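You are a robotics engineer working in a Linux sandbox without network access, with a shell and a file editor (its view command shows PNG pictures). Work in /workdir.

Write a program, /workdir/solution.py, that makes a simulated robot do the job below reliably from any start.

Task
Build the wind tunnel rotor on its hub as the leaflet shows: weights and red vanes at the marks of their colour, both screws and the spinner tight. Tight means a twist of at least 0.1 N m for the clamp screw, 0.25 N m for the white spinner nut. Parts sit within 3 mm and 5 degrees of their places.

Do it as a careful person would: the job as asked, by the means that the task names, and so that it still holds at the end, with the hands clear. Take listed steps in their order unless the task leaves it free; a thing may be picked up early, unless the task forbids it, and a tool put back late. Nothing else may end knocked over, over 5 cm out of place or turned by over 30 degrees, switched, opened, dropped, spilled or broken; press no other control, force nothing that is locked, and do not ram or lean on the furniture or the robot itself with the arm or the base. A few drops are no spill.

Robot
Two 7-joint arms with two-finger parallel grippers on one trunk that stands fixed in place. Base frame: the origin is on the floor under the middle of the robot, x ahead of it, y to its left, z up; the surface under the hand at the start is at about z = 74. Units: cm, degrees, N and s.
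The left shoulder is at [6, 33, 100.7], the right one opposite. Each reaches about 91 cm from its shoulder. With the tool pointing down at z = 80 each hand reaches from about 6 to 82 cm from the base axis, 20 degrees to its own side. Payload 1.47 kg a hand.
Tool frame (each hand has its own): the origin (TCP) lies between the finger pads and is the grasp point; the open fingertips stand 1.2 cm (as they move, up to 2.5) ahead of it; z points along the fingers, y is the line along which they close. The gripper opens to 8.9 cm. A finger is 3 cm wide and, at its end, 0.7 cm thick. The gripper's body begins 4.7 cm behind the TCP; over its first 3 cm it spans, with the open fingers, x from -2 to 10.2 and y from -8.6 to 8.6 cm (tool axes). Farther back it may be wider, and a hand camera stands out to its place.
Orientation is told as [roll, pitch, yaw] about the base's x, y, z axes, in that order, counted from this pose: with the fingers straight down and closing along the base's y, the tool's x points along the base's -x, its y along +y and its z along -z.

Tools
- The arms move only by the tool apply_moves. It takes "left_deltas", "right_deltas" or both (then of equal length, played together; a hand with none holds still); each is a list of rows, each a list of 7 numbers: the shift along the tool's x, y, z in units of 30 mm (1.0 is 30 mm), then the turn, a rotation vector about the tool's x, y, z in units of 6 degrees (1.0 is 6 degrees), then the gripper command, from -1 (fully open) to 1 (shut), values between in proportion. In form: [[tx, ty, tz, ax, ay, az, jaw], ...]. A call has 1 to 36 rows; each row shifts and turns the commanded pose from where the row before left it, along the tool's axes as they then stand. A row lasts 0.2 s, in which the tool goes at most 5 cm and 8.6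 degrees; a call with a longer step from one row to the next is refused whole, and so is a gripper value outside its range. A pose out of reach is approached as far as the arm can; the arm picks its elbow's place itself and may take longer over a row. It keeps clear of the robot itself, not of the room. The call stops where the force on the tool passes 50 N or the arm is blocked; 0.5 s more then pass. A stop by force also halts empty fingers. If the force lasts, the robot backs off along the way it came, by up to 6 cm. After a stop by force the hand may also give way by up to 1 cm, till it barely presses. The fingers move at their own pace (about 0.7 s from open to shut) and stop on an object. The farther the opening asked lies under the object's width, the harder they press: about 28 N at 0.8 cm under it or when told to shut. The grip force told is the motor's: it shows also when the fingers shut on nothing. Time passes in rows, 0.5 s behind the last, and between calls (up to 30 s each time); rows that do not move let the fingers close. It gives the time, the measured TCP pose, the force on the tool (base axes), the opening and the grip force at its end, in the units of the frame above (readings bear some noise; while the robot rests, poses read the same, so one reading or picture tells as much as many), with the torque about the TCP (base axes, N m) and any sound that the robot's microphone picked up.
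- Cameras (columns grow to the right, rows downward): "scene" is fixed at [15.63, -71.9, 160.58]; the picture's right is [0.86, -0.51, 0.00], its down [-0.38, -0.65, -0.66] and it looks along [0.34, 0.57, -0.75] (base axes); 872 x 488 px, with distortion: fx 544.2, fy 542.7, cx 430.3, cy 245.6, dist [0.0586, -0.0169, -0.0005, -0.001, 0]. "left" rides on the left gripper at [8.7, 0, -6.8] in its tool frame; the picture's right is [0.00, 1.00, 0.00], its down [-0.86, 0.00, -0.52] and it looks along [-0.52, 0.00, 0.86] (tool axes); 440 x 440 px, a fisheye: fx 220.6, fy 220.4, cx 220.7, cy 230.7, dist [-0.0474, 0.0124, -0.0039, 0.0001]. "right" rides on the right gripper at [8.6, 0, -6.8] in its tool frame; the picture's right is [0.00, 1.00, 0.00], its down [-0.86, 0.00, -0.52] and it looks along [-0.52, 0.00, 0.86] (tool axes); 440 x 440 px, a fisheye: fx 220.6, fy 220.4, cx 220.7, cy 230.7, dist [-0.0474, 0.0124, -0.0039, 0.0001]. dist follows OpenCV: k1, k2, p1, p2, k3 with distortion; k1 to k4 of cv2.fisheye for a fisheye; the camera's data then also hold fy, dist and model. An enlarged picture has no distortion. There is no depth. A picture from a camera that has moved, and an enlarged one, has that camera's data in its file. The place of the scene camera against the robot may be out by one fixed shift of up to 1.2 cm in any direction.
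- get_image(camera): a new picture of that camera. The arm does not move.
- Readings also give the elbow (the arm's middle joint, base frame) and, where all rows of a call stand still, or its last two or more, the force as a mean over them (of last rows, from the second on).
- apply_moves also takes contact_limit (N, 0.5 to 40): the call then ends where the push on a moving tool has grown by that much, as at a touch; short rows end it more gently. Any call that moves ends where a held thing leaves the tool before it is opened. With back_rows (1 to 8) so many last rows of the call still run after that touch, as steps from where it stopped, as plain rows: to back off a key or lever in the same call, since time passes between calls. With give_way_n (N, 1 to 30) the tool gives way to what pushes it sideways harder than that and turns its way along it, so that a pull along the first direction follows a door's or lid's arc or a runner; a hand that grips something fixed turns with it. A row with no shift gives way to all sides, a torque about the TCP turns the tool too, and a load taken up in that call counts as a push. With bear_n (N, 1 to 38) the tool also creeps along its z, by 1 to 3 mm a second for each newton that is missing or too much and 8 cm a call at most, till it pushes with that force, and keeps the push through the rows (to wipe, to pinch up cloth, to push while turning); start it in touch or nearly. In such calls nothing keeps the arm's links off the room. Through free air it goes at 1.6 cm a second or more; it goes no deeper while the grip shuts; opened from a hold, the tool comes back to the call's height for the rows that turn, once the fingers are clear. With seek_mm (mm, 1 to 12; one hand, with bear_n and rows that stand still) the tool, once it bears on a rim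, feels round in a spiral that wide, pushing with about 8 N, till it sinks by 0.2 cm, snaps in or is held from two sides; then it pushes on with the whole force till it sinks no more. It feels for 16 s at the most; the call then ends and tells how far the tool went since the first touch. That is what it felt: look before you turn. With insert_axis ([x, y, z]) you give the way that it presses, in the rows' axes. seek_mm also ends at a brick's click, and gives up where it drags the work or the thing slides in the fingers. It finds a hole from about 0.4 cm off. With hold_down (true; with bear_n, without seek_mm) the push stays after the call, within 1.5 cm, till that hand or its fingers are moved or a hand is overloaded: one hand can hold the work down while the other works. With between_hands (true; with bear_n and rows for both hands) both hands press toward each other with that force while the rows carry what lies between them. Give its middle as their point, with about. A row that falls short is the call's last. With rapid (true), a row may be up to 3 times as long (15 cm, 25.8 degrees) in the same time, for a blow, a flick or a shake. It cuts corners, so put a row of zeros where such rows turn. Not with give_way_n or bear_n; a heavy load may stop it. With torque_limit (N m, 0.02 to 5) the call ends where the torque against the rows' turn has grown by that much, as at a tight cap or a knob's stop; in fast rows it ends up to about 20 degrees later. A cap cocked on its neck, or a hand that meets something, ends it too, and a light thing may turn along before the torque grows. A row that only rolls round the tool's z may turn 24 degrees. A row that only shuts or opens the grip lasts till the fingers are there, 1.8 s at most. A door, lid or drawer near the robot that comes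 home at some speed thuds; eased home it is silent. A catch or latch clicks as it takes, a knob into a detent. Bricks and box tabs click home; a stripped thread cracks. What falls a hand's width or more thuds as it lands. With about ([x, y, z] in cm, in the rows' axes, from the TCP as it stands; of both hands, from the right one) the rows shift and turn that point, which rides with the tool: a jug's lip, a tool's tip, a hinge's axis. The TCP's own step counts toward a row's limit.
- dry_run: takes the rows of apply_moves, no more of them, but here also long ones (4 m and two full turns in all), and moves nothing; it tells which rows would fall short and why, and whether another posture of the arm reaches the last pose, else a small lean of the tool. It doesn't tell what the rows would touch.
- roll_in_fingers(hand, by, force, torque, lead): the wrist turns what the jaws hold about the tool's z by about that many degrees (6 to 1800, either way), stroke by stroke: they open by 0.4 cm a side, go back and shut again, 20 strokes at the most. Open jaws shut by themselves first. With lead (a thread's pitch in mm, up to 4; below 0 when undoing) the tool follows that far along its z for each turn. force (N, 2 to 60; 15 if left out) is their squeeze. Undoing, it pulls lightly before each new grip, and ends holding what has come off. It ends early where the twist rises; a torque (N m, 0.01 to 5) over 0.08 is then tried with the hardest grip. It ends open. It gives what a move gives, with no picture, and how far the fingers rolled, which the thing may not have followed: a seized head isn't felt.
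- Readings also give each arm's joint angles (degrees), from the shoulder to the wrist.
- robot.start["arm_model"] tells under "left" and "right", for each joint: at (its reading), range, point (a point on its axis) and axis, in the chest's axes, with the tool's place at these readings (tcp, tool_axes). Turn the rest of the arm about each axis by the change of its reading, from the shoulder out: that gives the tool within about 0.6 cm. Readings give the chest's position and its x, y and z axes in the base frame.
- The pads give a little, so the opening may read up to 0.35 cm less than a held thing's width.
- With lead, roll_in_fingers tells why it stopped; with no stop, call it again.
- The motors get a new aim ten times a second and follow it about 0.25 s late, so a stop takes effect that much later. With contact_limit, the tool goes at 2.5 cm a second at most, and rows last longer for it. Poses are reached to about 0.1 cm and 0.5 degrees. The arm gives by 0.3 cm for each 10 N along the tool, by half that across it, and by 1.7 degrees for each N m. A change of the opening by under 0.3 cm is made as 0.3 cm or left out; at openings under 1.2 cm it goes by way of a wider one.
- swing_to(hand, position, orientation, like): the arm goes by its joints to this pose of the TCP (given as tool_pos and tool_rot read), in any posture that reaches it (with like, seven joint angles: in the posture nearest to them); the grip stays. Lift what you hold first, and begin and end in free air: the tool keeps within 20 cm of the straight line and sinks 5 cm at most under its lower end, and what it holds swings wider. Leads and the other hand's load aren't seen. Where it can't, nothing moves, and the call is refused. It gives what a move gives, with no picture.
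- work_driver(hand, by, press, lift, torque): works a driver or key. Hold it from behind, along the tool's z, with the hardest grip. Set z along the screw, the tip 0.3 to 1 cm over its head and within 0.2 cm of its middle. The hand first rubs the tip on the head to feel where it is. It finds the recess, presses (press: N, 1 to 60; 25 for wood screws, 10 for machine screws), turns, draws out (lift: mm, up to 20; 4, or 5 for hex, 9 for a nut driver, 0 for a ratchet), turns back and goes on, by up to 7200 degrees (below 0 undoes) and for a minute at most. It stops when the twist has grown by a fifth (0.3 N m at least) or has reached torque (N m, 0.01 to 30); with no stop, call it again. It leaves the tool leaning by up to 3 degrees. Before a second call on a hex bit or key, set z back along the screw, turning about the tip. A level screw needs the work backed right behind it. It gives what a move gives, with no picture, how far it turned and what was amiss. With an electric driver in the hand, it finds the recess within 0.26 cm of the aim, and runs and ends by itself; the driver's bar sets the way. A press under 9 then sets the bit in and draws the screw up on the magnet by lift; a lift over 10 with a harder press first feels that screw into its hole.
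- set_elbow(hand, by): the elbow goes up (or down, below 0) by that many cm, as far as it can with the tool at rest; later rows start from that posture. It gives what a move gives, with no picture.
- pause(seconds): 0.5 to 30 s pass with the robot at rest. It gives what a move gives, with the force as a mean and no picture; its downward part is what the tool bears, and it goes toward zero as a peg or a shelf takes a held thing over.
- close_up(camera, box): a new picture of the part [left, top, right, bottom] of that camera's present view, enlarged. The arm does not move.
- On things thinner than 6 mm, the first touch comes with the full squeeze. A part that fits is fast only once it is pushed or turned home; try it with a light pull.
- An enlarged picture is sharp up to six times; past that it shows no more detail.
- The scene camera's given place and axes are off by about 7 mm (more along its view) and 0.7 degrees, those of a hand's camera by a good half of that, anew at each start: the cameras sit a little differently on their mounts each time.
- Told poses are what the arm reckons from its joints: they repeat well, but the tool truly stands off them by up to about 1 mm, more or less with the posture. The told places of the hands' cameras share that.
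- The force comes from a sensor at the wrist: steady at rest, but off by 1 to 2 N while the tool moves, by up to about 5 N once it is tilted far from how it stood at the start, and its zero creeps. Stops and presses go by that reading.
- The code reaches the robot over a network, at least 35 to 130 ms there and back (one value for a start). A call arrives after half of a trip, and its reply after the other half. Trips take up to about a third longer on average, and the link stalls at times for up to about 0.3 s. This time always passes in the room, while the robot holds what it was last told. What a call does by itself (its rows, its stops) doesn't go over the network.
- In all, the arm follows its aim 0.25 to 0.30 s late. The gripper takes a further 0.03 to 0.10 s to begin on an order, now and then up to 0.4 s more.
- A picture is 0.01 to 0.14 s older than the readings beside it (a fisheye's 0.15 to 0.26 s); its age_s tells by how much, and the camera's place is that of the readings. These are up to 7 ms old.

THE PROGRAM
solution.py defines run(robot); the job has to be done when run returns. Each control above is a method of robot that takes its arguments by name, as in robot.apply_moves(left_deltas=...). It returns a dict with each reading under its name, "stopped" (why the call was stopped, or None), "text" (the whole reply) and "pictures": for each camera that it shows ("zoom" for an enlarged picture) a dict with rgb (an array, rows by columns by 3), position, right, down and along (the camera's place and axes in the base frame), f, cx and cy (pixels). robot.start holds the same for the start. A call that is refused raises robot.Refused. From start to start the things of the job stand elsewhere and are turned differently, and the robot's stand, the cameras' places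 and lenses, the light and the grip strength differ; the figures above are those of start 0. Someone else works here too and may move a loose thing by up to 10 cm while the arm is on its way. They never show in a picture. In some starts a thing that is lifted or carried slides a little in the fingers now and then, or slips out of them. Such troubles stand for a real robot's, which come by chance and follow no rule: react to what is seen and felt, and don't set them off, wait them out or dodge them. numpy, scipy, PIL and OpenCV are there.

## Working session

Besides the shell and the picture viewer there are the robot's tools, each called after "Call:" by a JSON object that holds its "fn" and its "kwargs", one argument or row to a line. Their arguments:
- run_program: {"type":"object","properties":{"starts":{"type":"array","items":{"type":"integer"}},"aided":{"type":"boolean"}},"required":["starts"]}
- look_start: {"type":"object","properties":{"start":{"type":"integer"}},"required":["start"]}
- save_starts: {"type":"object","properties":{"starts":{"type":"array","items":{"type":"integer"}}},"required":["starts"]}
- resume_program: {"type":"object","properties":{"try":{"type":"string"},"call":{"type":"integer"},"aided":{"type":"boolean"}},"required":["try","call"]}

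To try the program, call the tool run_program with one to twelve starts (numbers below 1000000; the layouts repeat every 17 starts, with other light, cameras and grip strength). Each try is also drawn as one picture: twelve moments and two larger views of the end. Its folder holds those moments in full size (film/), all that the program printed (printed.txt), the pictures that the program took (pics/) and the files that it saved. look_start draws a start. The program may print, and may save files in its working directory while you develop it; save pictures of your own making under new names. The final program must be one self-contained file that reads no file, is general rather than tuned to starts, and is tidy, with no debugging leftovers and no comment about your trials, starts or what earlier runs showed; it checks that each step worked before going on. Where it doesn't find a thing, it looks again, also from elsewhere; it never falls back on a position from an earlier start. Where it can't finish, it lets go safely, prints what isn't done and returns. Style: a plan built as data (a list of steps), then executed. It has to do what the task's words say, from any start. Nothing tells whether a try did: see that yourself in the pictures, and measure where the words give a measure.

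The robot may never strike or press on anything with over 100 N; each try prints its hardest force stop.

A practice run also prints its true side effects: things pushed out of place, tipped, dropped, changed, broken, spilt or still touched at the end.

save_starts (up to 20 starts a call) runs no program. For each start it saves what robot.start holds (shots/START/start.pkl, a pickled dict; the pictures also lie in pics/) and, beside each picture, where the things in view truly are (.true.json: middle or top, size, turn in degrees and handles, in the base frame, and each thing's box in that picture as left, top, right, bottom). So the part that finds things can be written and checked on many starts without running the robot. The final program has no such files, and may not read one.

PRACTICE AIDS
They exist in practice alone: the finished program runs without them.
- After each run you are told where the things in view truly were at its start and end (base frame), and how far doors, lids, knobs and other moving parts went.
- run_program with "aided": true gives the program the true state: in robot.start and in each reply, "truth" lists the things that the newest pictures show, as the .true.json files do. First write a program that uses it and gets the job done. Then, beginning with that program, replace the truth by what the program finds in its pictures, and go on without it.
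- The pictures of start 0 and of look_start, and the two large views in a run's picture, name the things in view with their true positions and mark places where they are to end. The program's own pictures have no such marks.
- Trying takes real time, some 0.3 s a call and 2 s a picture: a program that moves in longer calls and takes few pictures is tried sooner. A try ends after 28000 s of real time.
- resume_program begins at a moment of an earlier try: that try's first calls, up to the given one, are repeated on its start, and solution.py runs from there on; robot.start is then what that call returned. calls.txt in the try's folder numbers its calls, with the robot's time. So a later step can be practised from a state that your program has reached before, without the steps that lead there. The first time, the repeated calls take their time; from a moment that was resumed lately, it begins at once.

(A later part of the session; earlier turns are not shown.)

```bash
cd /workdir && cat src/50_cell.py src/55_routes.py
```

```text
# ----------------------------------------------------------- the workplace

AREA = ((15, -105), (105, 85))      # the corners of all that the arms can see
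LOWEST_WAY = BENCH + 9              # the tool crosses the bench no lower than this
BEYOND_DOUBT = 0.55                 # the quality of a find that ends a search

Way = namedtuple("Way", "spare path")


def slant(azimuth, elevation):
    return ray(azimuth, math.cos(math.radians(elevation))) + math.sin(math.radians(elevation)) * EZ


class Workplace:
    """The two arms, what they know of the bench, and their ways across it."""

    def __init__(self, robot):
        self.arms = [Arm(robot, "left"), Arm(robot, "right")]
        self.things = []
        self.survey = None
        self.hub, self.blue_holes = None, []
        self.rounds = 0

    def other(self, arm):
        return self.arms[arm is self.arms[0]]

    def loose(self, kind):
        return [t for t in self.things if t.kind is kind and not t.fitted]

    def obstacles(self, *but):
        """All that stands on the bench or is fitted, but for the things named."""
        return [t for t in self.things if t not in but and all(t is not arm.load for arm in self.arms)]

    def elbow_room(self, arm, goals, most=1.0):
        """How far the arm's forearm keeps from all things at these poses; below 0 if one is out of reach."""
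        postures = []
        for goal in goals:
            postures.append(arm.posture(goal))
            if postures[-1] is None:
                return -1.0
        return clearance(self.obstacles(), FOREARM.skin, map(arm.chain.forearm, postures), most)

    # Travel.

    def forearm_spare(self, arm, path):
        """By how much the forearm keeps clear on this path; below 0 if it comes too near or falls short."""
        things, postures = self.obstacles() + self.other(arm).bulk, list(arm.chain.track(arm.joints, [arm.aim, *path]))
        poses = [arm.chain.forearm(q) for q in postures]
        short = max(gap(arm.chain.forward(q)[0], where)[0] for q, where in zip(postures[1:], path))
        room = clearance(things, FOREARM.skin, poses) - clearance(things, FOREARM.skin, poses[:1], 0.8)
        return min(room, -short / (1 + short)) + 0.3

    def ways(self, arm, goal):
        """Ways to a pose, the lowest first, each with the room that the hand has to spare on it."""
        points, things = arm.skin, self.obstacles() + self.other(arm).bulk
        at_ends = 0.8 * clearance(things, points, [arm.aim, goal], 2.5) - 0.05
        far, angle = gap(arm.aim, goal)
        step = 1.6 if arm.load else 3.0

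        def spare(path, need=min(at_ends, 0.1)):
            return clearance(things, points, path, need, need - 2) - need

        def drawn_back(where):
            """Back along the fingers, or else away from the hub, till there is nothing overhead."""
            backs = [where @ shift(z=-back) for back in (0, 3, 6, 9, 12)]
            if arm.load:
                away = heading(put(where @ inv(arm.grip.tool), arm.load.kind.middle) - self.hub[:3, 3])
                backs += [moved(where, ray(away + aside, back)) for back in (2, 4, 7, 10) for aside in (0, -45, 45)]
            return next((b for b in backs if spare(through([where, b, moved(b, 11 * EZ)], 1.0)) >= 0), where)

        def raised(where, height):
            where = at_height(where, max(height, where[2, 3]))
            for _ in range(8 if where[2, 3] == height else 0):
                if norm(put(where, (0, 0, -25)) - arm.chain.shoulder) < 60 or arm.chain.solve(where) is not None:
                    break
                where = moved(where, ray(arm.bearing(where[:3, 3]), -2))
            return where

        def has_room(where):
            way = min(norm((where - end)[:2, 3]) + gap(where, end)[1] / 6 for end in (out, back))
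            return spare([where], min(2.0, at_ends + 0.2 * way)) >= 0

        def lowered(across):
            """The same crossing, high only where it has to be."""
            levels = [next((z for z in np.arange(LOWEST_WAY, where[2, 3]) if has_room(at_height(where, z))), where[2, 3])
                      for where in across]
            levels = ndimage.maximum_filter([out[2, 3], *levels[1:-1], back[2, 3]], 3)
            levels = np.minimum(np.maximum.accumulate(levels), np.maximum.accumulate(levels[::-1])[::-1])
            rows = np.arange(len(levels))
            return [at_height(where, max(levels - 1.4 * abs(rows - row))) for row, where in enumerate(across)]

        direct = arm.glide(arm.aim, goal, step)
        yield Way(spare([arm.aim, *direct], at_ends if far < 9 and angle < 20 else 2.0), direct)
        out, back = drawn_back(arm.aim), drawn_back(goal)
        for height in (LOWEST_WAY, 86, 89, 92, 96, 100, 105, 110, 116, 122):
            across = [raised(out, height), *arm.glide(raised(out, height), raised(back, height), step)]
            room = spare(across, 2.0)
            low = lowered(across) if arm.load and room >= 0 else []
            for middle in ([low] if low and all(map(has_room, low)) else []) + [across]:
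                rise, sink = through([arm.aim, out, middle[0]], step), through([middle[-1], back, goal], step)
                yield Way(min(room, spare(rise + sink)), rise + middle + middle[-1:] + sink)

    def best_way(self, arm, goal):
        """The first way to a pose that is clear, or else the one that comes nearest to it."""
        best = Way(-np.inf, [])
        for spare, path in self.ways(arm, goal):
            if spare > best.spare:
                best = max(best, Way(min(spare, self.forearm_spare(arm, path)), path), key=lambda way: way.spare)
            if best.spare >= 0:
                break
        return best

    def cross(self, arm, way, within):
        trace("no clear way", way.spare) if way.spare < 0 else None
        if way.spare < -1:
            raise Trouble(f"there is no clear way for the {arm.name} arm")
        arm.go(way.path, within)

    def travel(self, arm, goal, within=0.3):
        """Goes to a pose, with the other arm out of the way unless it holds something."""
        if not self.other(arm).load:
            self.park(self.other(arm))
        way = self.best_way(arm, goal)
        if way.spare < -0.3 or not arm.load and arm.has_strayed():
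            self.park(arm)
            way = self.best_way(arm, goal)
        self.cross(arm, way, within)

    def park(self, arm):
        if gap(arm.aim, arm.home)[0] > 2:
            self.cross(arm, self.best_way(arm, arm.home), 1.0)
            if not arm.load or arm.has_strayed():
                arm.swing(arm.home)

    def unfold(self):
        """Takes both arms up and apart."""
        for arm in self.arms:
            arm.follow(line(arm.aim, moved(arm.aim, max(arm.home[2, 3] - arm.aim[2, 3], 0) * EZ)))
            arm.follow(line(arm.aim, pose(arm.home[:3, 3], arm.aim[:3, :3])))
            arm.swing(arm.home)

    # Looking.

    def vantage(self, arm, target, toward, distance, screens):
        """A clear pose from which the arm's camera sees the target past the screens, or None."""
        other = self.other(arm)
        points, things = arm.skin, self.obstacles() + (other.bulk if other.load else [])
        clear = (where for where in arm.viewpoints(target, toward, distance)[:900]
                 if not any(thing.hides(target[None], put(where, arm.camera[:3, 3])) for thing in screens)
                 and clearance(things, points, [where], 2.5, 2.5) >= 2.5 and self.elbow_room(arm, [where], 3) >= 3)
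        return next((where for where in itertools.islice(clear, 12)
                     if not other.load or self.best_way(arm, where).spare >= 0), None)

    def look(self, arm, target, toward, distance, border, screens=()):
        """Goes and takes a picture; the list is empty if there is no place to take it from."""
        arm.opening = arm.opening if arm.load else FULL_OPENING
        where = self.vantage(arm, np.asarray(target, float), toward, distance, screens)
        if where is None:
            return []
        self.travel(arm, where, 0.5)
        arm.follow([arm.aim])
        return [arm.close_up(target, border)]

    def look_round(self, place, distance, border):
        """Pictures of a place from above and from two sides, by the nearer arm."""
        arm = min(self.arms, key=lambda a: norm(place - a.chain.shoulder) + 100 * bool(a.load))
        views = []
        for aside, elevation in ((-90, 58), (0, 90), (90, 58), (180, 50), (0, 58)):
            toward = slant(arm.bearing(place) + aside, elevation)
            for view in self.look(arm, place, toward, distance, border, self.obstacles()) if len(views) < 3 else ():
                views += [view] if all(norm(view.eye - other.eye) > 0.2 * distance for other in views) else []
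        return views

    def scan(self, xs, ys, distance, border):
        """Pictures from above a grid of places, each taken by the arm on its side."""
        views = {arm: [] for arm in self.arms}
        for column, y in enumerate(ys):
            arm = self.arms[int(y < 0)]
            for x in xs[::1 if column % 2 else -1]:
                views[arm] += self.look(arm, (x, y, BENCH), EZ, distance, border)
        return views

    def calibrate(self, arm, guess):
        """Finds the hub's pose for this arm, and with it how the arm's camera sits."""
        centre, bearing = guess[:3, 3], arm.bearing(guess[:3, 3])
        views = []
        for azimuth, elevation in ((-110, 38), (-60, 68), (0, 45), (60, 68), (110, 38)):
            views += self.look(arm, centre, slant(bearing + azimuth, elevation), 26, 9.5)
        where, _ = fit(views, HUB_MARKS, guess, (2, 2, 0.05, 0, 0, 5), 0.4, 2.0, arm=arm)
        where[2, 3] = guess[2, 3]
        where, share = fit(views, HUB_MARKS, where, (1, 1, 0.05, 0, 0, 2), 0.2, 0,
                           [Thing(HUB, moved(where, -0.3 * EZ))], arm=arm)
        trace("calibrated", arm.name, where[:3, 3], round(yaw_of(where), 1), round(share, 2), arm.fix[:3, 3], len(views))
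        if share < 0.6:
            raise Trouble("the hub's marks are not clear")
        arm.hub = where
        return views

    def find_hub(self, overviews, others):
        score, guess = max((spot_hub(overview) for overview in overviews), key=lambda found: found[0])
        trace("hub", round(score, 2))
        if score < 0.003:
            raise Lost("the hub is not to be seen")
        self.things = [Thing(HUB, guess), *others]
        for arm in self.arms[::-1]:
            views = self.calibrate(arm, guess)
        blue = [presence(views, "blue", placed(arm.hub, [circle(1.2) + p])) for p in HUB_RINGS]
        self.blue_holes = list(np.argsort(blue)[2:])
        self.hub = self.things[0].where = arm.hub
        self.things[0].fitted = True

    def stand_at(self, place):
        """Looks for the driver's stand under this place."""
        arm = self.arms[int(place[1] < 0)]
        views = [view for side in (-90, 90)
                 for view in self.look(arm, place, slant(arm.bearing(place) + side, 75), 36, 13)]
        tried = []
        for _, top in Survey(views, place[:2] - 20, place[:2] + 20).matches(DRIVER, shift(z=BENCH) @ IN_STAND, 1):
            for spin in range(0, 180, 30):
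                guess = top @ turn(z=spin) @ inv(IN_STAND)
                tried.append(Thing(STAND_KIND, *fit(views, STAND_KIND.features, guess, (1, 1, 0, 0, 0, 15), 0.8, 1.2)))
        stand = max(tried, key=lambda t: t.quality, default=None)
        note(views, STAND_KIND, stand.where) if stand else None
        trace("stand", place, stand and stand.quality)
        return stand if stand and stand.quality > 0.35 else None

    def find_driver(self, overview):
        """The driver's stand and the driver in it."""
        height = BENCH + 16
        orange = cv2.GaussianBlur(overview.plan("orange", height)[0], (0, 0), 8)
        places = (place for _, place in itertools.islice(overview.peaks(orange, height, 15), 3))
        stand = next(filter(None, map(self.stand_at, places)), None)
        return [stand, Thing(DRIVER, stand.where @ IN_STAND)] if stand else []

    def take_stock(self):
        """Looks over the whole bench, each time from other places, and finds all that is not fitted."""
        self.rounds += 1
        offset = 6.0 * (self.rounds % 3 - 1)
        near, far = (self.scan([x + offset], np.arange(40, -66, -26.0)[::way], 56, 42) for x, way in ((56, -1), (80, 1)))
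        wide = {arm: near[arm] + far[arm] for arm in self.arms}
        known = [t for t in self.things if t.fitted]
        for arm in self.arms if not known else ():
            arm.balance[:] = white_balance(near[arm])
        overview = Survey(sum(wide.values(), []), *AREA).find_bench()
        tools = self.loose(STAND_KIND) + self.loose(DRIVER) if known and self.loose(DRIVER) else []
        if not known:
            tall = self.find_driver(overview) + spot(overview, LEAFLET, 1, [])
            self.find_hub([Survey(views, *AREA) for views in near.values()], tall)
            for arm in self.arms:
                for view in wide[arm]:
                    view.correct(arm.fix)
            overview = Survey(overview.views, *AREA).find_bench()
        known = [t for t in self.things if t.fitted] + (tools or self.find_driver(overview))
        known += spot(overview, LEAFLET, 1, [])
        ys = known[0].middle[1] + offset + np.arange(57, -58, -19.0)
        views = sum(self.scan(np.array([38, 57, 76]) - offset / 2, ys, 42, 20).values(), [])
        self.survey = Survey(views, *AREA, known).find_bench()
        for kind, count in STOCK:
            missing = count - sum(t.kind is kind for t in known)
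            found = spot(self.survey, kind, missing, known) if missing else []
            unseen = [Thing(kind, t.where) for t in self.loose(kind) if is_new(t, known + found)]
            known += (found + unseen)[:missing]
        self.things = known
        trace("stock", " ".join(f"{t.kind.name[:5]}:{t.quality:.2f}" for t in known if not t.fitted))

    def examine(self, kind, place, seats=()):
        """Looks closely at a place, and once more at a find that lies off its middle. Returns the find, if any."""
        for _ in range(2):
            views = self.look_round(place, 15 + 1.7 * kind.radius, kind.radius + 2.5)
            best = identify(views, kind, place, self.obstacles(), seats) if len(views) > 1 else None
            trace("examined", kind.name, place, *((best.middle - place, tilt_of(best.where), best.quality) if best else ()))
            note(views, kind, best.where) if best else None
            if not best or best.quality < 0.15 or norm(best.middle - place) < 2.2:
                break
            place = best.middle
        return Thing(kind, best.where, best.quality, True) if best and best.quality > 0.35 else None

    def pick_out(self, kind, survey, best=None):
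        """Examines the likeliest places in a survey till a find is beyond doubt. Returns the best find, if any."""
        for maybe in spot(survey, kind, 3, self.obstacles()):
            if not best or best.quality < BEYOND_DOUBT:
                best = max(best, self.examine(kind, maybe.middle), key=lambda t: t.quality if t else 0)
        return best

    def reckon_falls(self):
        """Takes what was lost in mid-air to have fallen straight down."""
        for thing in (t for t in self.obstacles() if not t.sure and not t.fitted):
            while clearance(self.obstacles(thing), thing.kind.skin, [thing.where]) > 0.3:
                thing.where = moved(thing.where, -0.3 * EZ)

    def make_sure(self, thing, *seats):
        """Finds a thing again: at its place, in a seat right under it or near by. Forgets it if it is not there."""
        self.things.remove(thing)
        kind, place = thing.kind, thing.middle
        above = [place - put(seat, kind.middle) for seat in seats]
        found = self.examine(kind, place, [s for s, d in zip(seats, above) if norm(d[:2]) < 2 and d[2] > -0.3])
        views = self.look_round(place, 36, 18) if not found or found.quality < BEYOND_DOUBT else []
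        if views:
            found = self.pick_out(kind, Survey(views, place[:2] - 22, place[:2] + 22, self.obstacles()), found)
        self.things += [found] if found else []
        return found


# ------------------------------------------------------------------ routes

HOVER = 7.5         # from how far back a hand looks at what it is about to take
RELEASE = 0.6       # how far the fingers open to let go

# A stance is an arm with its grip on a thing that is at the pose where. A route is a list of
# legs, each a pair of stances of one arm; between two legs the thing is handed over.
Stance = namedtuple("Stance", "cost arm grip where")


class Planner(Workplace):
    """Works out by which arms and grips a thing gets to its place."""

    def __init__(self, robot):
        super().__init__(robot)
        self.failures = Counter()       # how often each (arm, grip) has failed in the present step

    def stance(self, arm, thing, where, grip, limit=np.inf):
        """The best of the like ways to hold a thing at this pose, if one costs less than the limit."""
        things, best, taking = self.obstacles(thing), None, where is thing.where
        points = hand(round(grip.width + (grip.play if taking else min(grip.play, RELEASE)), 1)).skin
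        at_work = thing.kind is DRIVER and gap(where, self.hub)[0] < 8
        likes, headroom = (ROUND, 3.5) if at_work else (thing.kind.alike, HOVER)
        bearing = arm.bearing(put(where, thing.kind.middle))

        def awkwardness(same):
            tool = same @ grip.tool
            return (grip.cost + 1.5 * self.failures[arm, grip] + tilt_of(tool, -EZ) / 40
                    + abs(wrap(heading(tool[:3, 1]) - bearing - 90)) / 250)
        for same in sorted((where @ like for like in likes), key=awkwardness):
            tool, cost = same @ grip.tool, awkwardness(same)
            if cost >= limit or tilt_of(tool, -EZ) > 95 or not arm.chain.may_reach(tool):
                continue
            way_in = [tool @ shift(z=-d) for d in (0.15, 1.5, 3, 5, HOVER)]
            if clearance(things, points, way_in, 0.2, 0.15, BENCH - 0.05) < 0.15:
                continue
            eye, tips = put(tool, arm.camera[:3, 3] - HOVER * EZ), put(tool, [(0, 0, 1.5)])
            cost += 1.5 * any(t.hides(tips, eye)[0] for t in things)
            cost += 3 * (0.8 - clearance(things, points, [tool @ shift(z=-d) for d in (0, 3)], 0.8, floor=0))
            poses = [tool] + [moved(tool, headroom * up) for up in (-tool[:3, 2], EZ)]
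            room = self.elbow_room(arm, poses, 5) if cost < limit else -1
            if room > 0.5:
                q = arm.posture(tool)
                cost += (max(abs(q[6]) - 130, 0) / 30 + max(abs(q[3] - 90) - 60, 0) / 20
                         + (5 - room) * (0.3 if abs(q[5]) > 20 else 1.0))
                if cost < limit:
                    best, limit = Stance(cost, arm, grip, same), cost
        return best

    def stances(self, thing, where, grips):
        """All the ways to hold a thing at this pose, the best first."""
        found = (self.stance(arm, thing, where, grip) for arm in self.arms for grip in grips)
        return sorted(filter(None, found), key=lambda s: s.cost)

    def is_handy(self, thing, *more):
        """Whether there is an easy way to take this thing up, even with more things about."""
        self.things += more
        fitted = [t for t in self.obstacles(thing) if t.fitted or t in more]
        handy = clearance(fitted, thing.kind.skin, [moved(thing.where, d * EZ) for d in range(3, 12)]) > 0.5 and any(
            self.stance(arm, thing, thing.where, grip, 3.5)
            for grip in sum(GRIPS[thing.kind], []) if grip.cost <= 1 for arm in self.arms)
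        self.things = [t for t in self.things if t not in more]
        return handy

    def neighbours(self, thing, within):
        """The loose parts within this distance of a thing, the nearest first."""
        near = {t: clearance([t], thing.kind.skin, [thing.where], within, floor=0)
                for t in self.obstacles(thing) if SPARE_GRIPS.get(t.kind) and not t.fitted}
        return [t for t in sorted(near, key=near.get) if near[t] < within]

    def route(self, thing, seat):
        """The best way to get a thing from where it lies to its seat, or None."""
        fitting, others = GRIPS[thing.kind]
        best, limit = None, np.inf
        for grip, arm in itertools.product(sorted(fitting, key=lambda g: g.cost), self.arms):
            start = self.stance(arm, thing, thing.where, grip, limit - grip.cost)
            end = start and self.stance(arm, thing, seat, grip, limit - start.cost)
            if end:
                best, limit = [(start, end)], start.cost + end.cost
        return best or self.relay(thing, self.stances(thing, thing.where, others), seat, fitting)

    def relay(self, thing, starts, seat, grips):
        """A route from one of these stances on which the thing changes hands once or twice, or None."""
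        pairs = itertools.product(starts, self.stances(thing, seat, grips) if starts else [])
        for start, end in sorted(pairs, key=lambda p: p[0].cost + p[1].cost + 5 * (p[0].arm is p[1].arm)):
            helper = self.other(start.arm)
            if end.arm is helper:
                meeting = self.meeting(thing, start.arm, start.grip, end.grip)
                if meeting:
                    return [(start, meeting[0]), (meeting[1], end)]
                continue
            for grip in sorted(GRIPS[thing.kind][1], key=lambda g: g.cost + 1.5 * self.failures[helper, g]):
                back = pairings(thing.kind, start.grip, grip) and self.meeting(thing, helper, grip, end.grip)
                forth = back and self.meeting(thing, start.arm, start.grip, grip)
                if forth:
                    return [(start, forth[0]), (forth[1], back[0]), (back[1], end)]
        return None

    def meeting(self, thing, giver, held, wanted):
        """The stances of both arms in which one can take a thing from the other, or None."""
        taker, things = self.other(giver), self.obstacles(thing)

        def is_clear(stance):
            tools = [stance.where @ stance.grip.tool @ shift(z=-d) for d in (0, HOVER)]
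            points = hand(round(stance.grip.width + stance.grip.play, 1)).skin
            return clearance(things, points, tools, 2.5, 2.5) >= 2.5 and self.elbow_room(stance.arm, tools, 3) >= 3
        for like in pairings(thing.kind, held, wanted):
            a, b = held.tool[:3, 2], (like @ wanted.tool)[:3, 2]
            up, left = -unit(a + b), unit(b - a) * giver.side
            level = pose(r=np.array([np.cross(left, up), left, up])) @ pose(-put(held.tool, (0, 0, 2)))
            for height, place, lean, yaw in itertools.product(
                    (9, 14, 22), self.free_places(thing, (44, 0), 4.0, 3), (0, 20), (0, -25, 25)):
                where = pose(place + height * EZ) @ turn(z=yaw) @ turn(y=-lean) @ level
                both = Stance(0, giver, held, where), Stance(0, taker, wanted, where @ like)
                if clearance(things, thing.kind.skin, [where], 2.5) >= 2.5 and all(map(is_clear, both)):
                    return both
        return None

    def free_places(self, thing, near, room, most, apart=8.0):
        """Places on the bare bench with so much room round them, those near this point first."""
        survey = self.survey
        bare = cv2.morphologyEx(survey.bare, cv2.MORPH_CLOSE, np.ones((45, 45))) & survey.bench
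        for other in self.obstacles(thing):
            cv2.fillConvexPoly(bare, cv2.convexHull(survey.cells(other.corners)), 0)
        rows, columns = np.nonzero(cv2.distanceTransform(bare, cv2.DIST_L2, 5)[::4, ::4] * survey.CELL > room)
        spots, places = np.c_[survey.low + 4 * survey.CELL * np.c_[columns, rows], np.full(len(rows), BENCH)], []
        while len(spots) and len(places) < most:
            places.append(spots[np.linalg.norm(spots[:, :2] - near, axis=1).argmin()])
            spots = spots[np.linalg.norm(spots - places[-1], axis=1) > apart]
        return places

    def lay_downs(self, thing, arm, grip, near):
        """The stances in which an arm with this grip can set a thing down, clear of where the blades will be."""
        kind, hub = thing.kind, self.hub[:3, 3]
        rest = max(kind.rests, key=lambda r: r[2, :3] @ thing.where[2, :3])
        if kind.round and tilt_of(thing.where) > 45:
            rest = kind.rests[-1]
        for place in self.free_places(thing, near, kind.radius + 2.5, 30, 6.0):
            if norm((place - hub)[:2]) > SWEEP + kind.radius + 2:
                turned = [turn(z=yaw) @ rest for yaw in range(0, 360, 360 if tilt_of(rest) < 1 else 45)]
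                found = (self.stance(arm, thing, moved(r, (place - put(r, kind.middle)) * (1, 1, 0)), grip)
                         for r in turned)
                yield from sorted(filter(None, found), key=lambda s: s.cost)[:2]

    def detour(self, thing, seat=None):
        """A route to a handy place on the bench, one with a route to the seat if that is given, or None."""
        was, grips = thing.where, sum(GRIPS[thing.kind], SPARE_GRIPS[thing.kind])
        for start in self.stances(thing, was, grips)[:4]:
            for end in itertools.islice(self.lay_downs(thing, start.arm, start.grip, (45, 0)), 24):
                thing.where = end.where
                onward = self.is_handy(thing, Thing(ROTOR, self.hub)) and (seat is None or self.route(thing, seat))
                thing.where = was
                if onward:
                    return [(start, end)]
        return None


@functools.lru_cache(maxsize=None)
def pairings(kind, held, wanted):
    """The like turns of a thing at which a second hand has room beside the one that holds it."""
    taking = hand(round(wanted.width + wanted.play, 1)).skin
    giving = [Thing(hand(round(held.width + extra, 1)), held.tool) for extra in (0, RELEASE)]
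    likes = [like for like in (ROUND[::6] if kind.round else kind.alike) if clearance(
        giving, taking, [like @ wanted.tool @ shift(z=-d) for d in (0, 3, HOVER)], floor=-np.inf) > 0.1]
    return sorted(likes, key=lambda like: round(abs((like @ wanted.tool)[:3, 1] @ held.tool[:3, 1]), 1))
```

```bash
cd /workdir && cat src/60_handling.py
```

```text
# ---------------------------------------------------------------- handling

# depth: from how far above its seat a part may meet something. entered: within what height of
# its seat it is surely in its last guide.
Fitting = namedtuple("Fitting", "depth entered")
FITTINGS = {BLUE_WEIGHT: Fitting(1.6, 1.25), BRASS_WEIGHT: Fitting(1.6, 1.25), DOWEL: Fitting(1.6, 1.5),
            RED_VANE: Fitting(1.8, 1.4), BLACK_VANE: Fitting(1.8, 1.4), CLAMP: Fitting(6.5, 1.0),
            CLAMP_SCREW: Fitting(0.5, 0.25), YELLOW: Fitting(4.4, 2.4), GREEN: Fitting(2.6, 0.7),
            NUT: Fitting(0.4, 0.2), DRIVER: Fitting(6.5, 5.0)}
PECKS = [ray(first + 60 * k, radius) for first, radius in ((0, 0.16), (30, 0.3)) for k in range(6)]


class Handler(Planner):
    """Takes things up, carries them and puts them in or down."""

    def sight(self, arm, thing, within=0.7):
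        """Where the arm's camera shows a thing to lie, or None if it is not at its place."""
        view = arm.close_up(thing.corners, 1.5)
        where, share = fit([view], thing.kind.features, thing.where, (0.5, 0.5, 0, 0, 0, 4), 0.25, 0.7,
                           self.obstacles(thing))
        far, angle = gap(where, thing.where)
        trace("sight", thing.kind.name, (where - thing.where)[:2, 3], angle, share)
        note([view], thing.kind, where)
        return where if share > 0.35 and far < within and angle < 8 else None

    def reach_for(self, arm, thing, grip):
        """From where it hovers, brings the open fingers round a thing; for a very low one, onto the bench."""
        goal = thing.where @ grip.tool
        if self.forearm_spare(arm, line(arm.aim, goal)) < -0.4:
            raise Trouble(f"the {arm.name} forearm has no room on the way to the {thing.kind.name}")
        beyond = 0.4 if put(goal, (0, 0, tip_of(grip.width)))[2] < BENCH + 0.12 else 0.0
        short = arm.feel(goal @ shift(z=beyond), step=0.5, via=goal @ shift(z=1.5 - HOVER)) - beyond
        trace("reach", short, (inv(goal) @ arm.pose)[:3, 3])
        if short > 0.35:
            thing.sure = False
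            raise Trouble(f"the fingers met something on their way to the {thing.kind.name}")

    def close_on(self, arm, thing, grip):
        before = arm.pose
        arm.open(0)
        trace("width", arm.width, grip.width)
        under, over = (0.6 * grip.width, grip.play - 0.3) if grip.loose else (0.45, 0.35)
        if not max(0.15, grip.width - under) < arm.width < grip.width + over:
            thing.sure = False
            raise Trouble(f"the fingers closed to {arm.width:.1f} cm, which is not the {thing.kind.name}'s width")
        off = (inv(thing.where @ grip.tool) @ before)[:3, 3]
        arm.load, arm.grip = thing, replace(grip, tool=grip.tool @ shift(off[0], 0, off[2]))

    def take(self, thing, stance):
        """Grips a thing and lifts it clear."""
        _, arm, grip, thing.where = stance
        arm.opening = grip.width + grip.play
        for _ in range(2):
            self.travel(arm, thing.where @ grip.tool @ shift(z=-HOVER))
            where = self.sight(arm, thing)
            if where is None:
                thing.sure = False
                raise Lost(f"the {thing.kind.name} is not where it was")
            thing.where = where
            self.reach_for(arm, thing, grip)
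            where = self.sight(arm, thing)
            if where is not None and gap(where, thing.where)[0] < 0.35:
                break
        self.close_on(arm, thing, grip)
        self.lift(arm)

    def lift(self, arm):
        """Draws the load straight up till it is free of whatever it stands in, as far as there is headroom."""
        thing, things = arm.load, self.obstacles()
        heights = np.arange(1.0, 10.0)
        free = [clearance(things, thing.kind.skin, [moved(thing.where, d * EZ)]) >= 0.5 for d in heights]
        rise = next((d for d, here, above in zip(heights, free, free[1:]) if here and above), 8) + 0.5
        roofs = [Thing(Kind("roof", [piece]), np.eye(4)) for other in things for piece in other.pieces
                 if piece[:, 2].min() > thing.corners[:, 2].max()]
        for over, points in ((things, hand(round(arm.width, 1)).skin), (roofs, arm.skin)):
            least = clearance(over, points, [arm.aim], 0.2, floor=0) - 0.1
            rise = next((d - 0.4 for d in np.arange(0.5, rise, 0.5)
                         if clearance(over, points, [moved(arm.aim, d * EZ)], floor=0) < least), rise)
        if arm.feel(moved(arm.aim, rise * EZ), 25, 0.5) > 0.7:
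            self.let_go(arm)
            raise Trouble(f"the {thing.kind.name} does not come free")

    def let_go(self, arm):
        """Opens the fingers a little and draws the hand back."""
        if arm.load and arm.load is not self.other(arm).load:
            arm.load.sure = False
        arm.load = None
        if arm.width > arm.opening + 0.12:
            arm.open(arm.width + RELEASE)
        arm.follow(line(arm.aim, arm.aim @ shift(z=-HOVER), 1.5))
        arm.aim = arm.pose

    def hand_over(self, giving, taking):
        giver, taker = giving.arm, taking.arm
        thing, features = giver.load, giver.load.kind.features
        self.travel(giver, giving.where @ giver.grip.tool)
        taker.opening = taking.grip.width + taking.grip.play
        where = taking.where
        for _ in range(3):
            hover = where @ taking.grip.tool @ shift(z=-HOVER)
            self.travel(taker, hover)
            views = [arm.close_up(put(where, thing.kind.corners), 1.2) for arm in (taker, giver)]
            fingers = [Thing(Kind("fingers", finger_pieces(giver.width)), giver.pose)]
            where, share = in_fingers(views[1], views[0], thing.kind, where, fingers, askew=2)
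            where, _ = fit(views[:1], features, where, (0.1, 0.1, 0, 0, 0, 0), 0.15, 0, fingers, taker.pose[:3, :3])
            trace("handover", (inv(taking.where) @ where)[:3, 3], rotv(inv(taking.where) @ where), share)
            note(views, thing.kind, where)
            if share < 0.3:
                raise Trouble(f"the {thing.kind.name} is not to be made out in the {giver.name} hand")
            if gap(hover, where @ taking.grip.tool @ shift(z=-HOVER))[0] < 1.5:
                break
        giver.grip, thing.where = replace(giver.grip, tool=inv(where) @ giver.pose), where
        self.reach_for(taker, thing, taking.grip)
        self.close_on(taker, thing, taking.grip)
        self.let_go(giver)

    def carry(self, thing, route):
        """Takes a thing up unless it is held, and hands it on as the route says. Returns the last stance."""
        self.failures.update((start.arm, start.grip) for start, _ in route)
        trace("route", thing.kind.name, thing.middle, [(s.arm.name, s.grip.width, round(s.cost + e.cost, 1)) for s, e in route])
        if route[0][0].arm.load is not thing:
            self.take(thing, route[0][0])
        for (_, giving), (taking, _) in zip(route, route[1:]):
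            self.hand_over(giving, taking)
        return route[-1][1]

    def view_of_load(self, arm):
        """The other hand's view of the load. The arm turns toward that hand till it can take one."""
        helper, thing, shoulder = self.other(arm), arm.load, pose(arm.chain.shoulder)
        for _ in range(4):
            axes = arm.aim[:3, :3]
            side = axes[:, 1] * np.sign(axes[:, 1] @ (helper.chain.shoulder - thing.middle)) - 0.6 * axes[:, 0]
            target = np.r_[thing.middle[:2], min(thing.middle[2], put(arm.aim, (0, 0, 3))[2])]
            for view in self.look(helper, target, slant(heading(side), 25), 14 + 1.5 * thing.kind.radius,
                                  thing.kind.radius + 2, self.obstacles() + arm.bulk[:1]):
                self.park(helper)
                return view
            nearer = shoulder @ turn(z=-13 * arm.side) @ inv(shoulder) @ moved(arm.aim, ray(arm.bearing(target), -4))
            raised = [moved(nearer, rise * EZ) for rise in range(0, 26, 2)]
            self.travel(arm, max(raised, key=lambda where: clearance(self.obstacles(), arm.skin, [where], 3)))
        raise Trouble(f"the {helper.name} camera gets no view of the {thing.kind.name}")

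    def check_load(self, arm, thorough=False):
        """Sees how the load sits in the fingers. If it has shifted, the other hand's camera looks too."""
        thing, features, things = arm.load, arm.load.kind.features, self.obstacles()
        view = arm.close_up(thing.corners, 1.2)
        guess, spin = view.tool @ inv(arm.grip.tool), 2 if thing.kind is CLAMP else 0
        where, share = fit([view], features, guess, (0.08, 0.05, 0.1, 0, 0, spin), 0.2, 0.5, things, view.tool[:3, :3])
        trace("load", (inv(view.tool) @ where - inv(arm.grip.tool))[:3, 3], gap(where, guess)[1], share)
        if thorough or share < 0.45 or gap(where, guess)[0] > 0.18:
            other, view = self.view_of_load(arm), arm.close_up(thing.corners, 1.5)
            guess, things = view.tool @ inv(arm.grip.tool), things + arm.bulk[:1]
            where, share = in_fingers(view, other, thing.kind, guess, things)
            where, _ = fit([view], features, where, (0.1, 0.05, 0, 0, 0, 0), 0.15, 0, things, view.tool[:3, :3])
            trace("load2", (inv(view.tool) @ where - inv(arm.grip.tool))[:3, 3], gap(where, guess)[1], share, 1)
            note([other], thing.kind, where)
            if share < 0.3:
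                raise Trouble(f"the {thing.kind.name} is not to be made out in the {arm.name} hand")
        note([view], thing.kind, where)
        arm.grip = replace(arm.grip, tool=inv(where) @ view.tool)

    def hover(self, arm, where, thorough=False):
        """Brings the load to a pose, allowing for how it sits in the fingers."""
        self.travel(arm, where @ arm.grip.tool)
        self.check_load(arm, thorough)
        if gap(arm.aim, where @ arm.grip.tool)[0] > 0.6:
            self.travel(arm, where @ arm.grip.tool)

    def lower(self, arm, goal):
        """Lowers the load from where it hovers. Tells whether it went in."""
        entered = FITTINGS[arm.load.kind].entered
        left = arm.sink(goal[2, 3], gently=arm.load.kind is CLAMP_SCREW)
        trace("insert", arm.load.kind.name, left, arm.read("force"), (arm.pose - goal)[:2, 3])
        if 0.25 < left < entered:
            left = arm.push(goal[2, 3] + 0.1, 20) - goal[2, 3]
            trace("pushed", left)
        return left < max(0.25, entered - 0.5)

    def grope(self, arm, goal):
        """Brings the load to one place after the other where its hole may be."""
        yield
        if arm.load.kind in (DOWEL, CLAMP_SCREW):
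            above = (FITTINGS[arm.load.kind].depth + 0.4) * EZ
            for offset in PECKS:
                arm.move(moved(goal, above + offset), 0.5, 0.08)
                yield
        else:
            for _ in range(2):
                arm.seek(0.35)
                yield

    def insert(self, arm, seat):
        """Puts the load into its seat, and keeps hold of it."""
        kind, depth = arm.load.kind, FITTINGS[arm.load.kind].depth
        for attempt in range(3):
            self.hover(arm, moved(seat, (depth + 2) * EZ), attempt > 0)
            goal = seat @ arm.grip.tool
            arm.move(moved(goal, (depth + 0.4) * EZ), within=0.06)
            if any(self.lower(arm, goal) for _ in self.grope(arm, goal)):
                return
            self.lift(arm)
        raise Trouble(f"the {kind.name} does not go into its place")

    def set_down(self, arm, where):
        goal = where @ arm.grip.tool
        self.travel(arm, moved(goal, 4 * EZ))
        if arm.feel(moved(goal, -1.5 * EZ)) > 3.2:
            self.survey.rule_out(arm.load.middle, arm.load.kind.radius + 3)
            raise Trouble(f"the place for the {arm.load.kind.name} is not free")
        self.let_go(arm)

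    def put_aside(self, thing, seat=None):
        """Moves a thing to a handy place on the bench. Tells whether there was a way to do so."""
        thing = thing if thing.sure else self.make_sure(thing)
        route = thing and self.detour(thing, seat)
        if route:
            end = self.carry(thing, route)
            self.set_down(end.arm, end.where)
        return bool(route)

    def put_away(self, arm):
        """Frees a hand: the driver goes back into its stand, anything else onto the bench."""
        thing = arm.load
        self.lift(arm)
        if thing.kind is DRIVER:
            seat, start = self.loose(STAND_KIND)[0].where @ IN_STAND, Stance(0, arm, arm.grip, thing.where)
            end = self.stance(arm, thing, seat, arm.grip)
            route = [(start, end)] if end else self.relay(thing, [start], seat, sum(GRIPS[DRIVER], []))
            if route:
                arm = self.carry(thing, route).arm
                self.insert(arm, seat)
                self.let_go(arm)
                thing.where, thing.sure = seat, True
                return
        end = next(self.lay_downs(thing, arm, arm.grip, thing.middle[:2]), None)
        place = self.free_places(thing, (45, 15 * arm.side), thing.kind.radius + 3, 1)[0]
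        self.set_down(arm, end.where if end else thing.kind.settled(moved(thing.where, place - thing.middle)))

    def free_hands(self):
        """Gets both hands empty and clear of everything."""
        self.reckon_falls()
        for arm in sorted(self.arms, key=lambda a: bool(a.load)):
            if arm.load:
                self.put_away(arm)
            elif clearance(self.obstacles() + self.other(arm).bulk, arm.skin, [arm.aim], 1.5) < 1.5:
                self.let_go(arm)

    def give_up_load(self, arm):
        """The last resort: sets the load down by feel, right where it is."""
        if arm.load:
            arm.sink(BENCH)
            self.let_go(arm)
```

```bash
cd /workdir && cat src/70_job.py; cat exp/common.py exp/full.py
```

```text
# ----------------------------------------------------------------- the job

SCREW_SET, BIT_HOME = 1.22, 1.83        # above the hub: a loose screw's foot, the bit's tip in a tight one
SPINNER_SET, SPINNER_HOME = 7.5, 6.6    # the spinner's foot on the end of its thread, and when it is tight
SCREW_TWIST, SPINNER_TWIST = 0.3, 0.4   # N m
# How the fingertips are put on top of a part to feel its height and to press it home.
TOUCHES = {kind: from_above(top, opening, 0, (0,) if kind.round else SQUARE, (0, -20, 20)) for kind, top, opening in (
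    (BLUE_WEIGHT, 2.8, 0), (BRASS_WEIGHT, 2.8, 0), (DOWEL, 4.4, 0), (RED_VANE, 1.38, 0), (BLACK_VANE, 1.38, 0),
    (CLAMP, 2.1, 2.4), (YELLOW, 1.8, 3.0), (GREEN, 1.3, 3.0), (NUT, 5.6, 0))}


def is_home(height):
    """Whether a part is in its seat, by how far above its due height its top is felt."""
    return -0.5 < height < 0.25


def is_in(thing, seat):
    """Whether a part is so far in its seat that it needs pressing at the most."""
    off, play = (thing.where - seat)[:3, 3], {DOWEL: 1.3, CLAMP_SCREW: 0.7}.get(thing.kind, 0.25)
    return norm(off[:2]) < 0.25 and abs(off[2]) < play and tilt_of(thing.where) < 5


class Job(Handler):
    """The steps of the build."""

    def part_at(self, kind, seat):
        return next((t for t in self.things if t.fitted and t.kind is kind and gap(t.where, seat)[0] < 1.5), None)

    def as_reckoned(self, arm, where):
        """A pose at the hub, as this arm has to be told it."""
        return arm.hub @ inv(self.hub) @ where

    def next_part(self, kind, seat):
        """The loose thing of this kind that is nearest to the seat. Looks for one if none is known."""
        for searching in (False, True):
            if searching:
                self.take_stock()
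            for thing in sorted(self.loose(kind), key=lambda t: (t.shut_in, norm(t.middle - seat[:3, 3]))):
                thing = thing if thing.sure else self.make_sure(thing, seat)
                if thing:
                    return thing
        thing = self.pick_out(kind, self.survey)
        if not thing:
            raise Lost(f"no {kind.name} is to be seen")
        self.things.append(thing)
        return thing

    def clear_the_way(self, vane, seat):
        """Moves aside the parts that this vane's blade would shut in."""
        blade = Thing(vane.kind, seat)
        for thing in self.neighbours(blade, 15):
            if thing is not vane and not self.is_handy(thing, blade) \
                    and (thing in self.neighbours(blade, 8) or self.is_handy(thing)):
                self.put_aside(thing)

    def bring(self, kind, seat):
        """Gets a thing of this kind into a hand that can fit it. Returns the stance to fit it in."""
        for _ in range(4):
            thing = self.next_part(kind, seat)
            if kind in VANES:
                self.clear_the_way(thing, seat)
            route = self.route(thing, seat)
            if route:
                return self.carry(thing, route)
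            if kind is DRIVER or not (self.put_aside(thing, seat) or any(map(self.put_aside, self.neighbours(thing, 8)))):
                thing.shut_in, thing.sure = True, False
        raise Trouble(f"there is no way to bring the {kind.name} to its place")

    def height_of(self, arm, thing, seat, press):
        """Feels how far a part stands above its seat, after pressing it down if that is asked."""
        stance = next(filter(None, (self.stance(a, thing, seat, grip) for grip in sorted(
            TOUCHES[thing.kind], key=lambda g: g.cost) for a in (arm, self.other(arm)))), None)
        if not stance:
            raise Trouble(f"the top of the {thing.kind.name} is out of reach")
        arm, goal = stance.arm, self.as_reckoned(stance.arm, stance.where) @ stance.grip.tool
        arm.opening = stance.grip.width
        self.travel(arm, moved(goal, 2.5 * EZ), 0.15)
        height = arm.sink(goal[2, 3])
        trace("height", thing.kind.name, height)
        for _ in range(2 if press else 0):
            if height > 0.12:
                arm.push(goal[2, 3] - 0.05, 42)
                height = arm.sink(goal[2, 3])
                trace("pressed", height)
        self.let_go(arm)
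        return height

    def fit_part(self, kind, seat):
        thing, arm = self.next_part(kind, seat), self.arms[1]
        if not is_in(thing, seat):
            _, arm, _, where = self.bring(kind, seat)
            thing = arm.load
            self.insert(arm, self.as_reckoned(arm, where))
            self.let_go(arm)
        thing.where = seat.copy()
        if kind is CLAMP_SCREW:
            if not thing.sure and self.sight(arm, thing, within=0.3) is None:
                raise Lost("the screw is not to be made out in its hole")
        else:
            height = self.height_of(arm, thing, seat, True)
            if not is_home(height):
                thing.where, thing.sure = moved(seat, height * EZ), height > 0
                raise Trouble(f"the top of the {kind.name} is {height:.1f} cm off its height")
        thing.fitted = True

    def aim_driver(self, arm, screw, head):
        """Sets the bit over a screw's head. A touch on the disc beside it tells how far the bit stands out."""
        outward = unit((head - arm.hub)[:3, 3] * (1, 1, 0))
        beside = moved(head, 1.6 * outward + (POST_HEIGHT + DISC_THICKNESS + arm.hub[2, 3] - head[2, 3]) * EZ)
        self.hover(arm, moved(beside, 3.5 * EZ))
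        arm.move(moved(beside, 2 * EZ) @ arm.grip.tool)
        longer = arm.feel(moved(beside, -1.5 * EZ) @ arm.grip.tool, 3, 0.3) - 1.5
        trace("bit", longer)
        if longer < -1.3:
            raise Trouble("the bit does not reach the disc")
        arm.grip = replace(arm.grip, tool=shift(z=longer) @ arm.grip.tool)
        arm.move(moved(head, 1.6 * outward + 0.7 * EZ) @ arm.grip.tool, 1.0)
        view = arm.close_up([head[:3, 3], arm.load.where[:3, 3]], 2.0)
        tip, _ = fit([view], [([BIT_TIP], "any")], view.tool @ inv(arm.grip.tool), (0.2, 0.2, 0, 0, 0, 0), 0.25, 0.4)
        where, share = fit([view], [(SCREW[1:], "any")], moved(head, -(SHANK + HEAD) * EZ), (0.1, 0.1, 0, 0, 0, 0), 0.2)
        trace("aim", (tip - view.tool @ inv(arm.grip.tool))[:2, 3], (where - head)[:2, 3], share)
        note([view], DRIVER, tip)
        note([view], CLAMP_SCREW, where)
        if share < 0.25:
            screw.fitted = screw.sure = False
            raise Lost("the screw is not in its hole")
        arm.grip = replace(arm.grip, tool=inv(tip) @ view.tool)
        arm.move(pose(put(where, (0, 0, SHANK + HEAD + 0.7)), head[:3, :3]) @ arm.grip.tool, 1.0, 0.06)

    def tighten_screw(self, kind, seat):
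        screw, head = self.part_at(kind, seat), seat @ shift(z=SHANK + HEAD)
        stance = next((self.stance(arm, arm.load, head, arm.grip) for arm in self.arms if arm.load), None)
        if not stance:
            self.free_hands()
            stance = self.bring(DRIVER, head)
        arm = stance.arm
        self.aim_driver(arm, screw, self.as_reckoned(arm, stance.where))
        for _ in range(3):
            report = arm.call("work_driver", by=3600, press=10, lift=4, torque=SCREW_TWIST)
            height = arm.load.where[2, 3] - arm.hub[2, 3] - BIT_HOME
            trace("driven", height)
            screw.tight = "twist" in report and abs(height) < 0.3
            if screw.tight or arm.reading["stopped"]:
                break
        self.lift(arm)
        if not screw.tight:
            screw.fitted, screw.sure = height > -0.4, False
            raise Trouble(f"the screw is not tight; the bit ended {height:.1f} cm above its depth")

    def start_spinner(self, kind, seat):
        _, arm, _, where = self.bring(kind, seat)
        self.insert(arm, self.as_reckoned(arm, where))
        spinner = arm.load
        spinner.where, spinner.fitted = seat.copy(), True
        self.roll(arm, 540)
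        self.let_go(arm)

    def roll(self, arm, by):
        """Turns the spinner down its thread. Tells whether it has come tight."""
        arm.load = None
        report = arm.call("roll_in_fingers", by=by, lead=1.5, torque=SPINNER_TWIST)
        arm.opening = arm.width
        return "torque asked for" in report

    def tighten_spinner(self, kind, seat):
        spinner = self.part_at(kind, seat)
        stances = self.stances(spinner, spinner.where, GRIPS[kind][0])
        if not stances:
            raise Trouble("the spinner is out of reach")
        _, arm, grip, where = stances[0]
        goal = self.as_reckoned(arm, moved(where, -0.3 * EZ)) @ grip.tool
        arm.opening = grip.width + grip.play
        self.travel(arm, goal @ shift(z=-HOVER), 0.1)
        tight = arm.feel(goal, step=0.5) < 0.35 and any(self.roll(arm, 1800) for _ in range(6))
        self.let_go(arm)
        height = self.height_of(arm, spinner, moved(seat, (SPINNER_HOME - SPINNER_SET) * EZ), False)
        spinner.tight = tight and is_home(height)
        if not spinner.tight:
            raise Trouble(f"the spinner is not tight; its top is {height:.1f} cm off its height")

    def is_fitted(self, kind, seat):
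        return bool(self.part_at(kind, seat))

    def is_tight(self, kind, seat):
        return self.is_fitted(kind, seat) and self.part_at(kind, seat).tight

    def put_back(self, kind, seat):
        self.free_hands()

    def is_back(self, kind, seat):
        return not any(arm.load for arm in self.arms)


Step = namedtuple("Step", "name action check kind seat")


def make_plan(hub, blue_holes):
    """The steps in the leaflet's order, with their seats in the base frame."""
    def fitting(kind, seats):
        return [Step(f"fit {kind.name} {i + 1}", Job.fit_part, Job.is_fitted, kind, hub @ seat)
                for i, seat in enumerate(seats)]
    holes = [pose(ring - 1.6 * EZ) for ring in HUB_RINGS]
    screws = [pose(post + SCREW_SET * EZ) for post in POSTS]
    return [
        *fitting(BLUE_WEIGHT, [holes[k] for k in range(4) if k in blue_holes]),
        *fitting(BRASS_WEIGHT, [holes[k] for k in range(4) if k not in blue_holes]),
        *fitting(DOWEL, [pose(hole - 1.6 * EZ) for hole in PIN_HOLES]),
        *fitting(RED_VANE, SOCKETS[::4]),
        *fitting(BLACK_VANE, SOCKETS[1:4] + SOCKETS[5:]),
        *fitting(CLAMP, [turn(z=67.5) @ shift(z=POST_HEIGHT)]),
        *fitting(CLAMP_SCREW, screws),
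        *(Step(f"tighten screw {i + 1}", Job.tighten_screw, Job.is_tight, CLAMP_SCREW, hub @ seat)
          for i, seat in enumerate(screws)),
        Step("put the driver back", Job.put_back, Job.is_back, DRIVER, None),
        *fitting(YELLOW, [shift(z=3.5)]),
        *fitting(GREEN, [shift(z=5.3)]),
        Step("start the spinner on its thread", Job.start_spinner, Job.is_fitted, NUT, hub @ shift(z=SPINNER_SET)),
        Step("tighten the spinner", Job.tighten_spinner, Job.is_tight, NUT, hub @ shift(z=SPINNER_SET)),
    ]


def attempt(robot, name, action, *arguments):
    """Runs an action and tells whether it went through."""
    try:
        action(*arguments)
    except (Trouble, robot.Refused) as trouble:
        print(f"{name}: {trouble}")
        trace("TROUBLE", name, trouble)
        return False
    return True


def execute(robot, job, plan):
    """Works at the first step that is not done till all are done, or till one has failed too often."""
    tries = Counter()
    while True:
        step = next((s for s in plan if not s.check(job, s.kind, s.seat)), None)
        if not step or tries[step.name] >= 10:
            return
        tries[step.name] += 1
        if tries[step.name] % 4 == 0:
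            attempt(robot, "look over the bench again", job.take_stock)
        trace("STEP", step.name)
        if attempt(robot, step.name, step.action, job, step.kind, step.seat):
            job.failures.clear()
        elif not any(attempt(robot, "free the hands", job.free_hands) for _ in range(4)):
            return


def run(robot):
    job = Job(robot)
    job.unfold()
    if not any(attempt(robot, "look over the bench", job.take_stock) for _ in range(3)):
        print("Not done: the whole build, as the hub was not found.")
        return
    plan = make_plan(job.hub, job.blue_holes)
    execute(robot, job, plan)
    for arm in job.arms:
        attempt(robot, "let go", job.give_up_load, arm)
        attempt(robot, "clear the hands", job.park, arm)
    left = [step.name for step in plan if not step.check(job, step.kind, step.seat)]
    print("Not done: " + ", ".join(left) if left else "The rotor is built.")


# ==== development harness ====
import pickle, time, copyreg, os, sys, traceback
np.set_printoptions(precision=2,suppress=True,linewidth=170)
SHOTS=[]; LOG=[]; T0=time.time(); RB=[None]
KINDS={k.name:k for k in list(globals().values()) if isinstance(k,Kind)}
class Rec:
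    def __init__(s,r): s.r=r; s.n=0; s.start=r.start; s.Refused=r.Refused; s.t=0; RB[0]=s; s.last=r.start
    def __getattr__(s,name):
        def f(**k):
            try: out=getattr(s.r,name)(**k)
            except s.Refused as e:
                LOG.append(f'   refused {name} {e}'); raise
            if s.n>globals().get('MAXN',1600) or time.time()-T0>globals().get('MAXR',5000): raise KeyError('stop')
            s.n+=1; s.t=out.get('time_s',s.t); s.last=out
            o={a:b for a,b in k.items() if 'deltas' not in a}
            if name!='close_up':
                h=k.get('hand') or ('left' if 'left_deltas' in k else 'right')
                LOG.append(f"   #{s.n} {name[:5]} {h[0]} {len(k.get(h+'_deltas',[]))} {o if name!='swing_to' else ''} p{out[h+'_tool_pos']} r{out[h+'_tool_rot']} F{out[h+'_force']} T{out[h+'_wrist_torque']} w{out[h+'_gripper_width']} g{out[h+'_gripper_force']} q{np.round(out[h+'_joint angles']).astype(int).tolist()} {out['stopped'] or ''} "+' | '.join(l for l in out['text'].split('\n') if not l.startswith(('left_','right_','time_s','chest'))))
            return out
        return f
W=[]
def trace(*a):
    if a[0]=='STEP':
        checkpoint(W[0]); dump()
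        if a[1]==globals().get('STOP'): raise KeyError('stop')
    if a[0]=='TROUBLE' and sum('TROUBLE' in l for l in LOG)>=globals().get('MAXT',99): LOG.append('[ '+str(a)); raise KeyError('stop')
    LOG.append(f'[{RB[0].n} {RB[0].t:.0f}s r{time.time()-T0:.0f} p{len(SHOTS)}] '+' '.join(('%.2f'%x if isinstance(x,float) else str(x)) for x in a))
_close_up=Arm.close_up
def _cu(arm,points,border=0.0):
    v=_close_up(arm,points,border)
    tag='/'.join(f.name for f in traceback.extract_stack()[-4:-1])
    SHOTS.append(dict(tag=tag,png=cv2.imencode('.jpg',v.rgb,[cv2.IMWRITE_JPEG_QUALITY,97,cv2.IMWRITE_JPEG_SAMPLING_FACTOR,cv2.IMWRITE_JPEG_SAMPLING_FACTOR_444])[1],told=v.told,f=v.f,centre=v.centre,model=None,dist=None,tool=arm.pose,hand=arm.name,mount=arm.mount,width=arm.width,q=arm.read('joint angles'),fix=arm.fix,balance=arm.balance,call=RB[0].n,truth=RB[0].last.get('truth'),fits=[]))
    v.shot=SHOTS[-1]
    return v
Arm.close_up=_cu
def note(views,kind,where):
    for v in views: v.shot['fits'].append((kind.name,where))
def state(w):
    return dict(things=[(t.kind.name,t.where,t.fitted,t.quality,t.sure,t.tight) for t in w.things],arms=[dict(aim=a.aim,opening=a.opening,mount=a.mount,fix=a.fix,balance=a.balance,hub=a.hub,grip=a.grip and (a.grip.tool,a.grip.width,a.grip.play,a.grip.cost),load=w.things.index(a.load) if a.load else None) for a in w.arms],
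        rounds=w.rounds,hub=w.hub,blue=getattr(w,'blue_holes',None),survey=w.survey and (w.survey.low,cv2.imencode('.png',w.survey.bare)[1],cv2.imencode('.png',w.survey.bench)[1]))
def restore(w,s):
    w.things=[]
    for k,p,f,q,u,t in s['things']: w.things.append(Thing(KINDS[k],p,q,u)); w.things[-1].fitted=f; w.things[-1].tight=t
    for a,d in zip(w.arms,s['arms']):
        a.__dict__.update(d); a.grip=a.grip and Grip(*a.grip); a.load=None if d['load'] is None else w.things[d['load']]
    w.rounds=s['rounds']; w.hub=s['hub']; w.blue_holes=s['blue']
    if s['survey']:
        w.survey=Survey.__new__(Survey); w.survey.low=s['survey'][0]; w.survey.bare,w.survey.bench=(cv2.imdecode(x,0) for x in s['survey'][1:])
STATES={}
def checkpoint(w):
    STATES[RB[0].n]=dict(pickle.loads(pickle.dumps(state(w))),t=RB[0].t)
def dump():
    pickle.dump(dict(STATES,start=RB[0].start),open('states.pkl','wb')); open('log.txt','w').write('\n'.join(LOG)+'\n')
def begin(robot,cls,resume=None):
    """a fresh workplace, or the one of a checkpoint if this is a resumed try"""
    r=Rec(robot)
    if robot.start.get('time_s',0)==0: return cls(r)
    S=pickle.load(open(f'/workdir/runs/{resume}/states.pkl','rb')); now=robot.start; r.start=S.pop('start')
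    n=min(S,key=lambda k:abs(S[k]['t']-now['time_s'])); w=cls(r); restore(w,S[n]); r.n=n
    for a in w.arms: a.reading=now
    return w
RESUME=None; STOP=None; MAXT=10
def run(robot):
    w=begin(robot,Job,RESUME); W.append(w)
    try:
        if w.hub is None: w.unfold(); w.take_stock()
        plan=make_plan(w.hub,w.blue_holes); execute(robot,w,plan)
        for arm in w.arms: w.park(arm)
        print('left',[s.name for s in plan if not s.check(w,s.kind,s.seat)][:2])
    except Exception as e:
        print('stop' if isinstance(e,KeyError) and e.args==('stop',) else traceback.format_exc()[-900:])
    finally:
        dump(); pickle.dump(SHOTS,open('shots.pkl','wb')); print('real',int(time.time()-T0),'cpu',int(time.process_time()))
```

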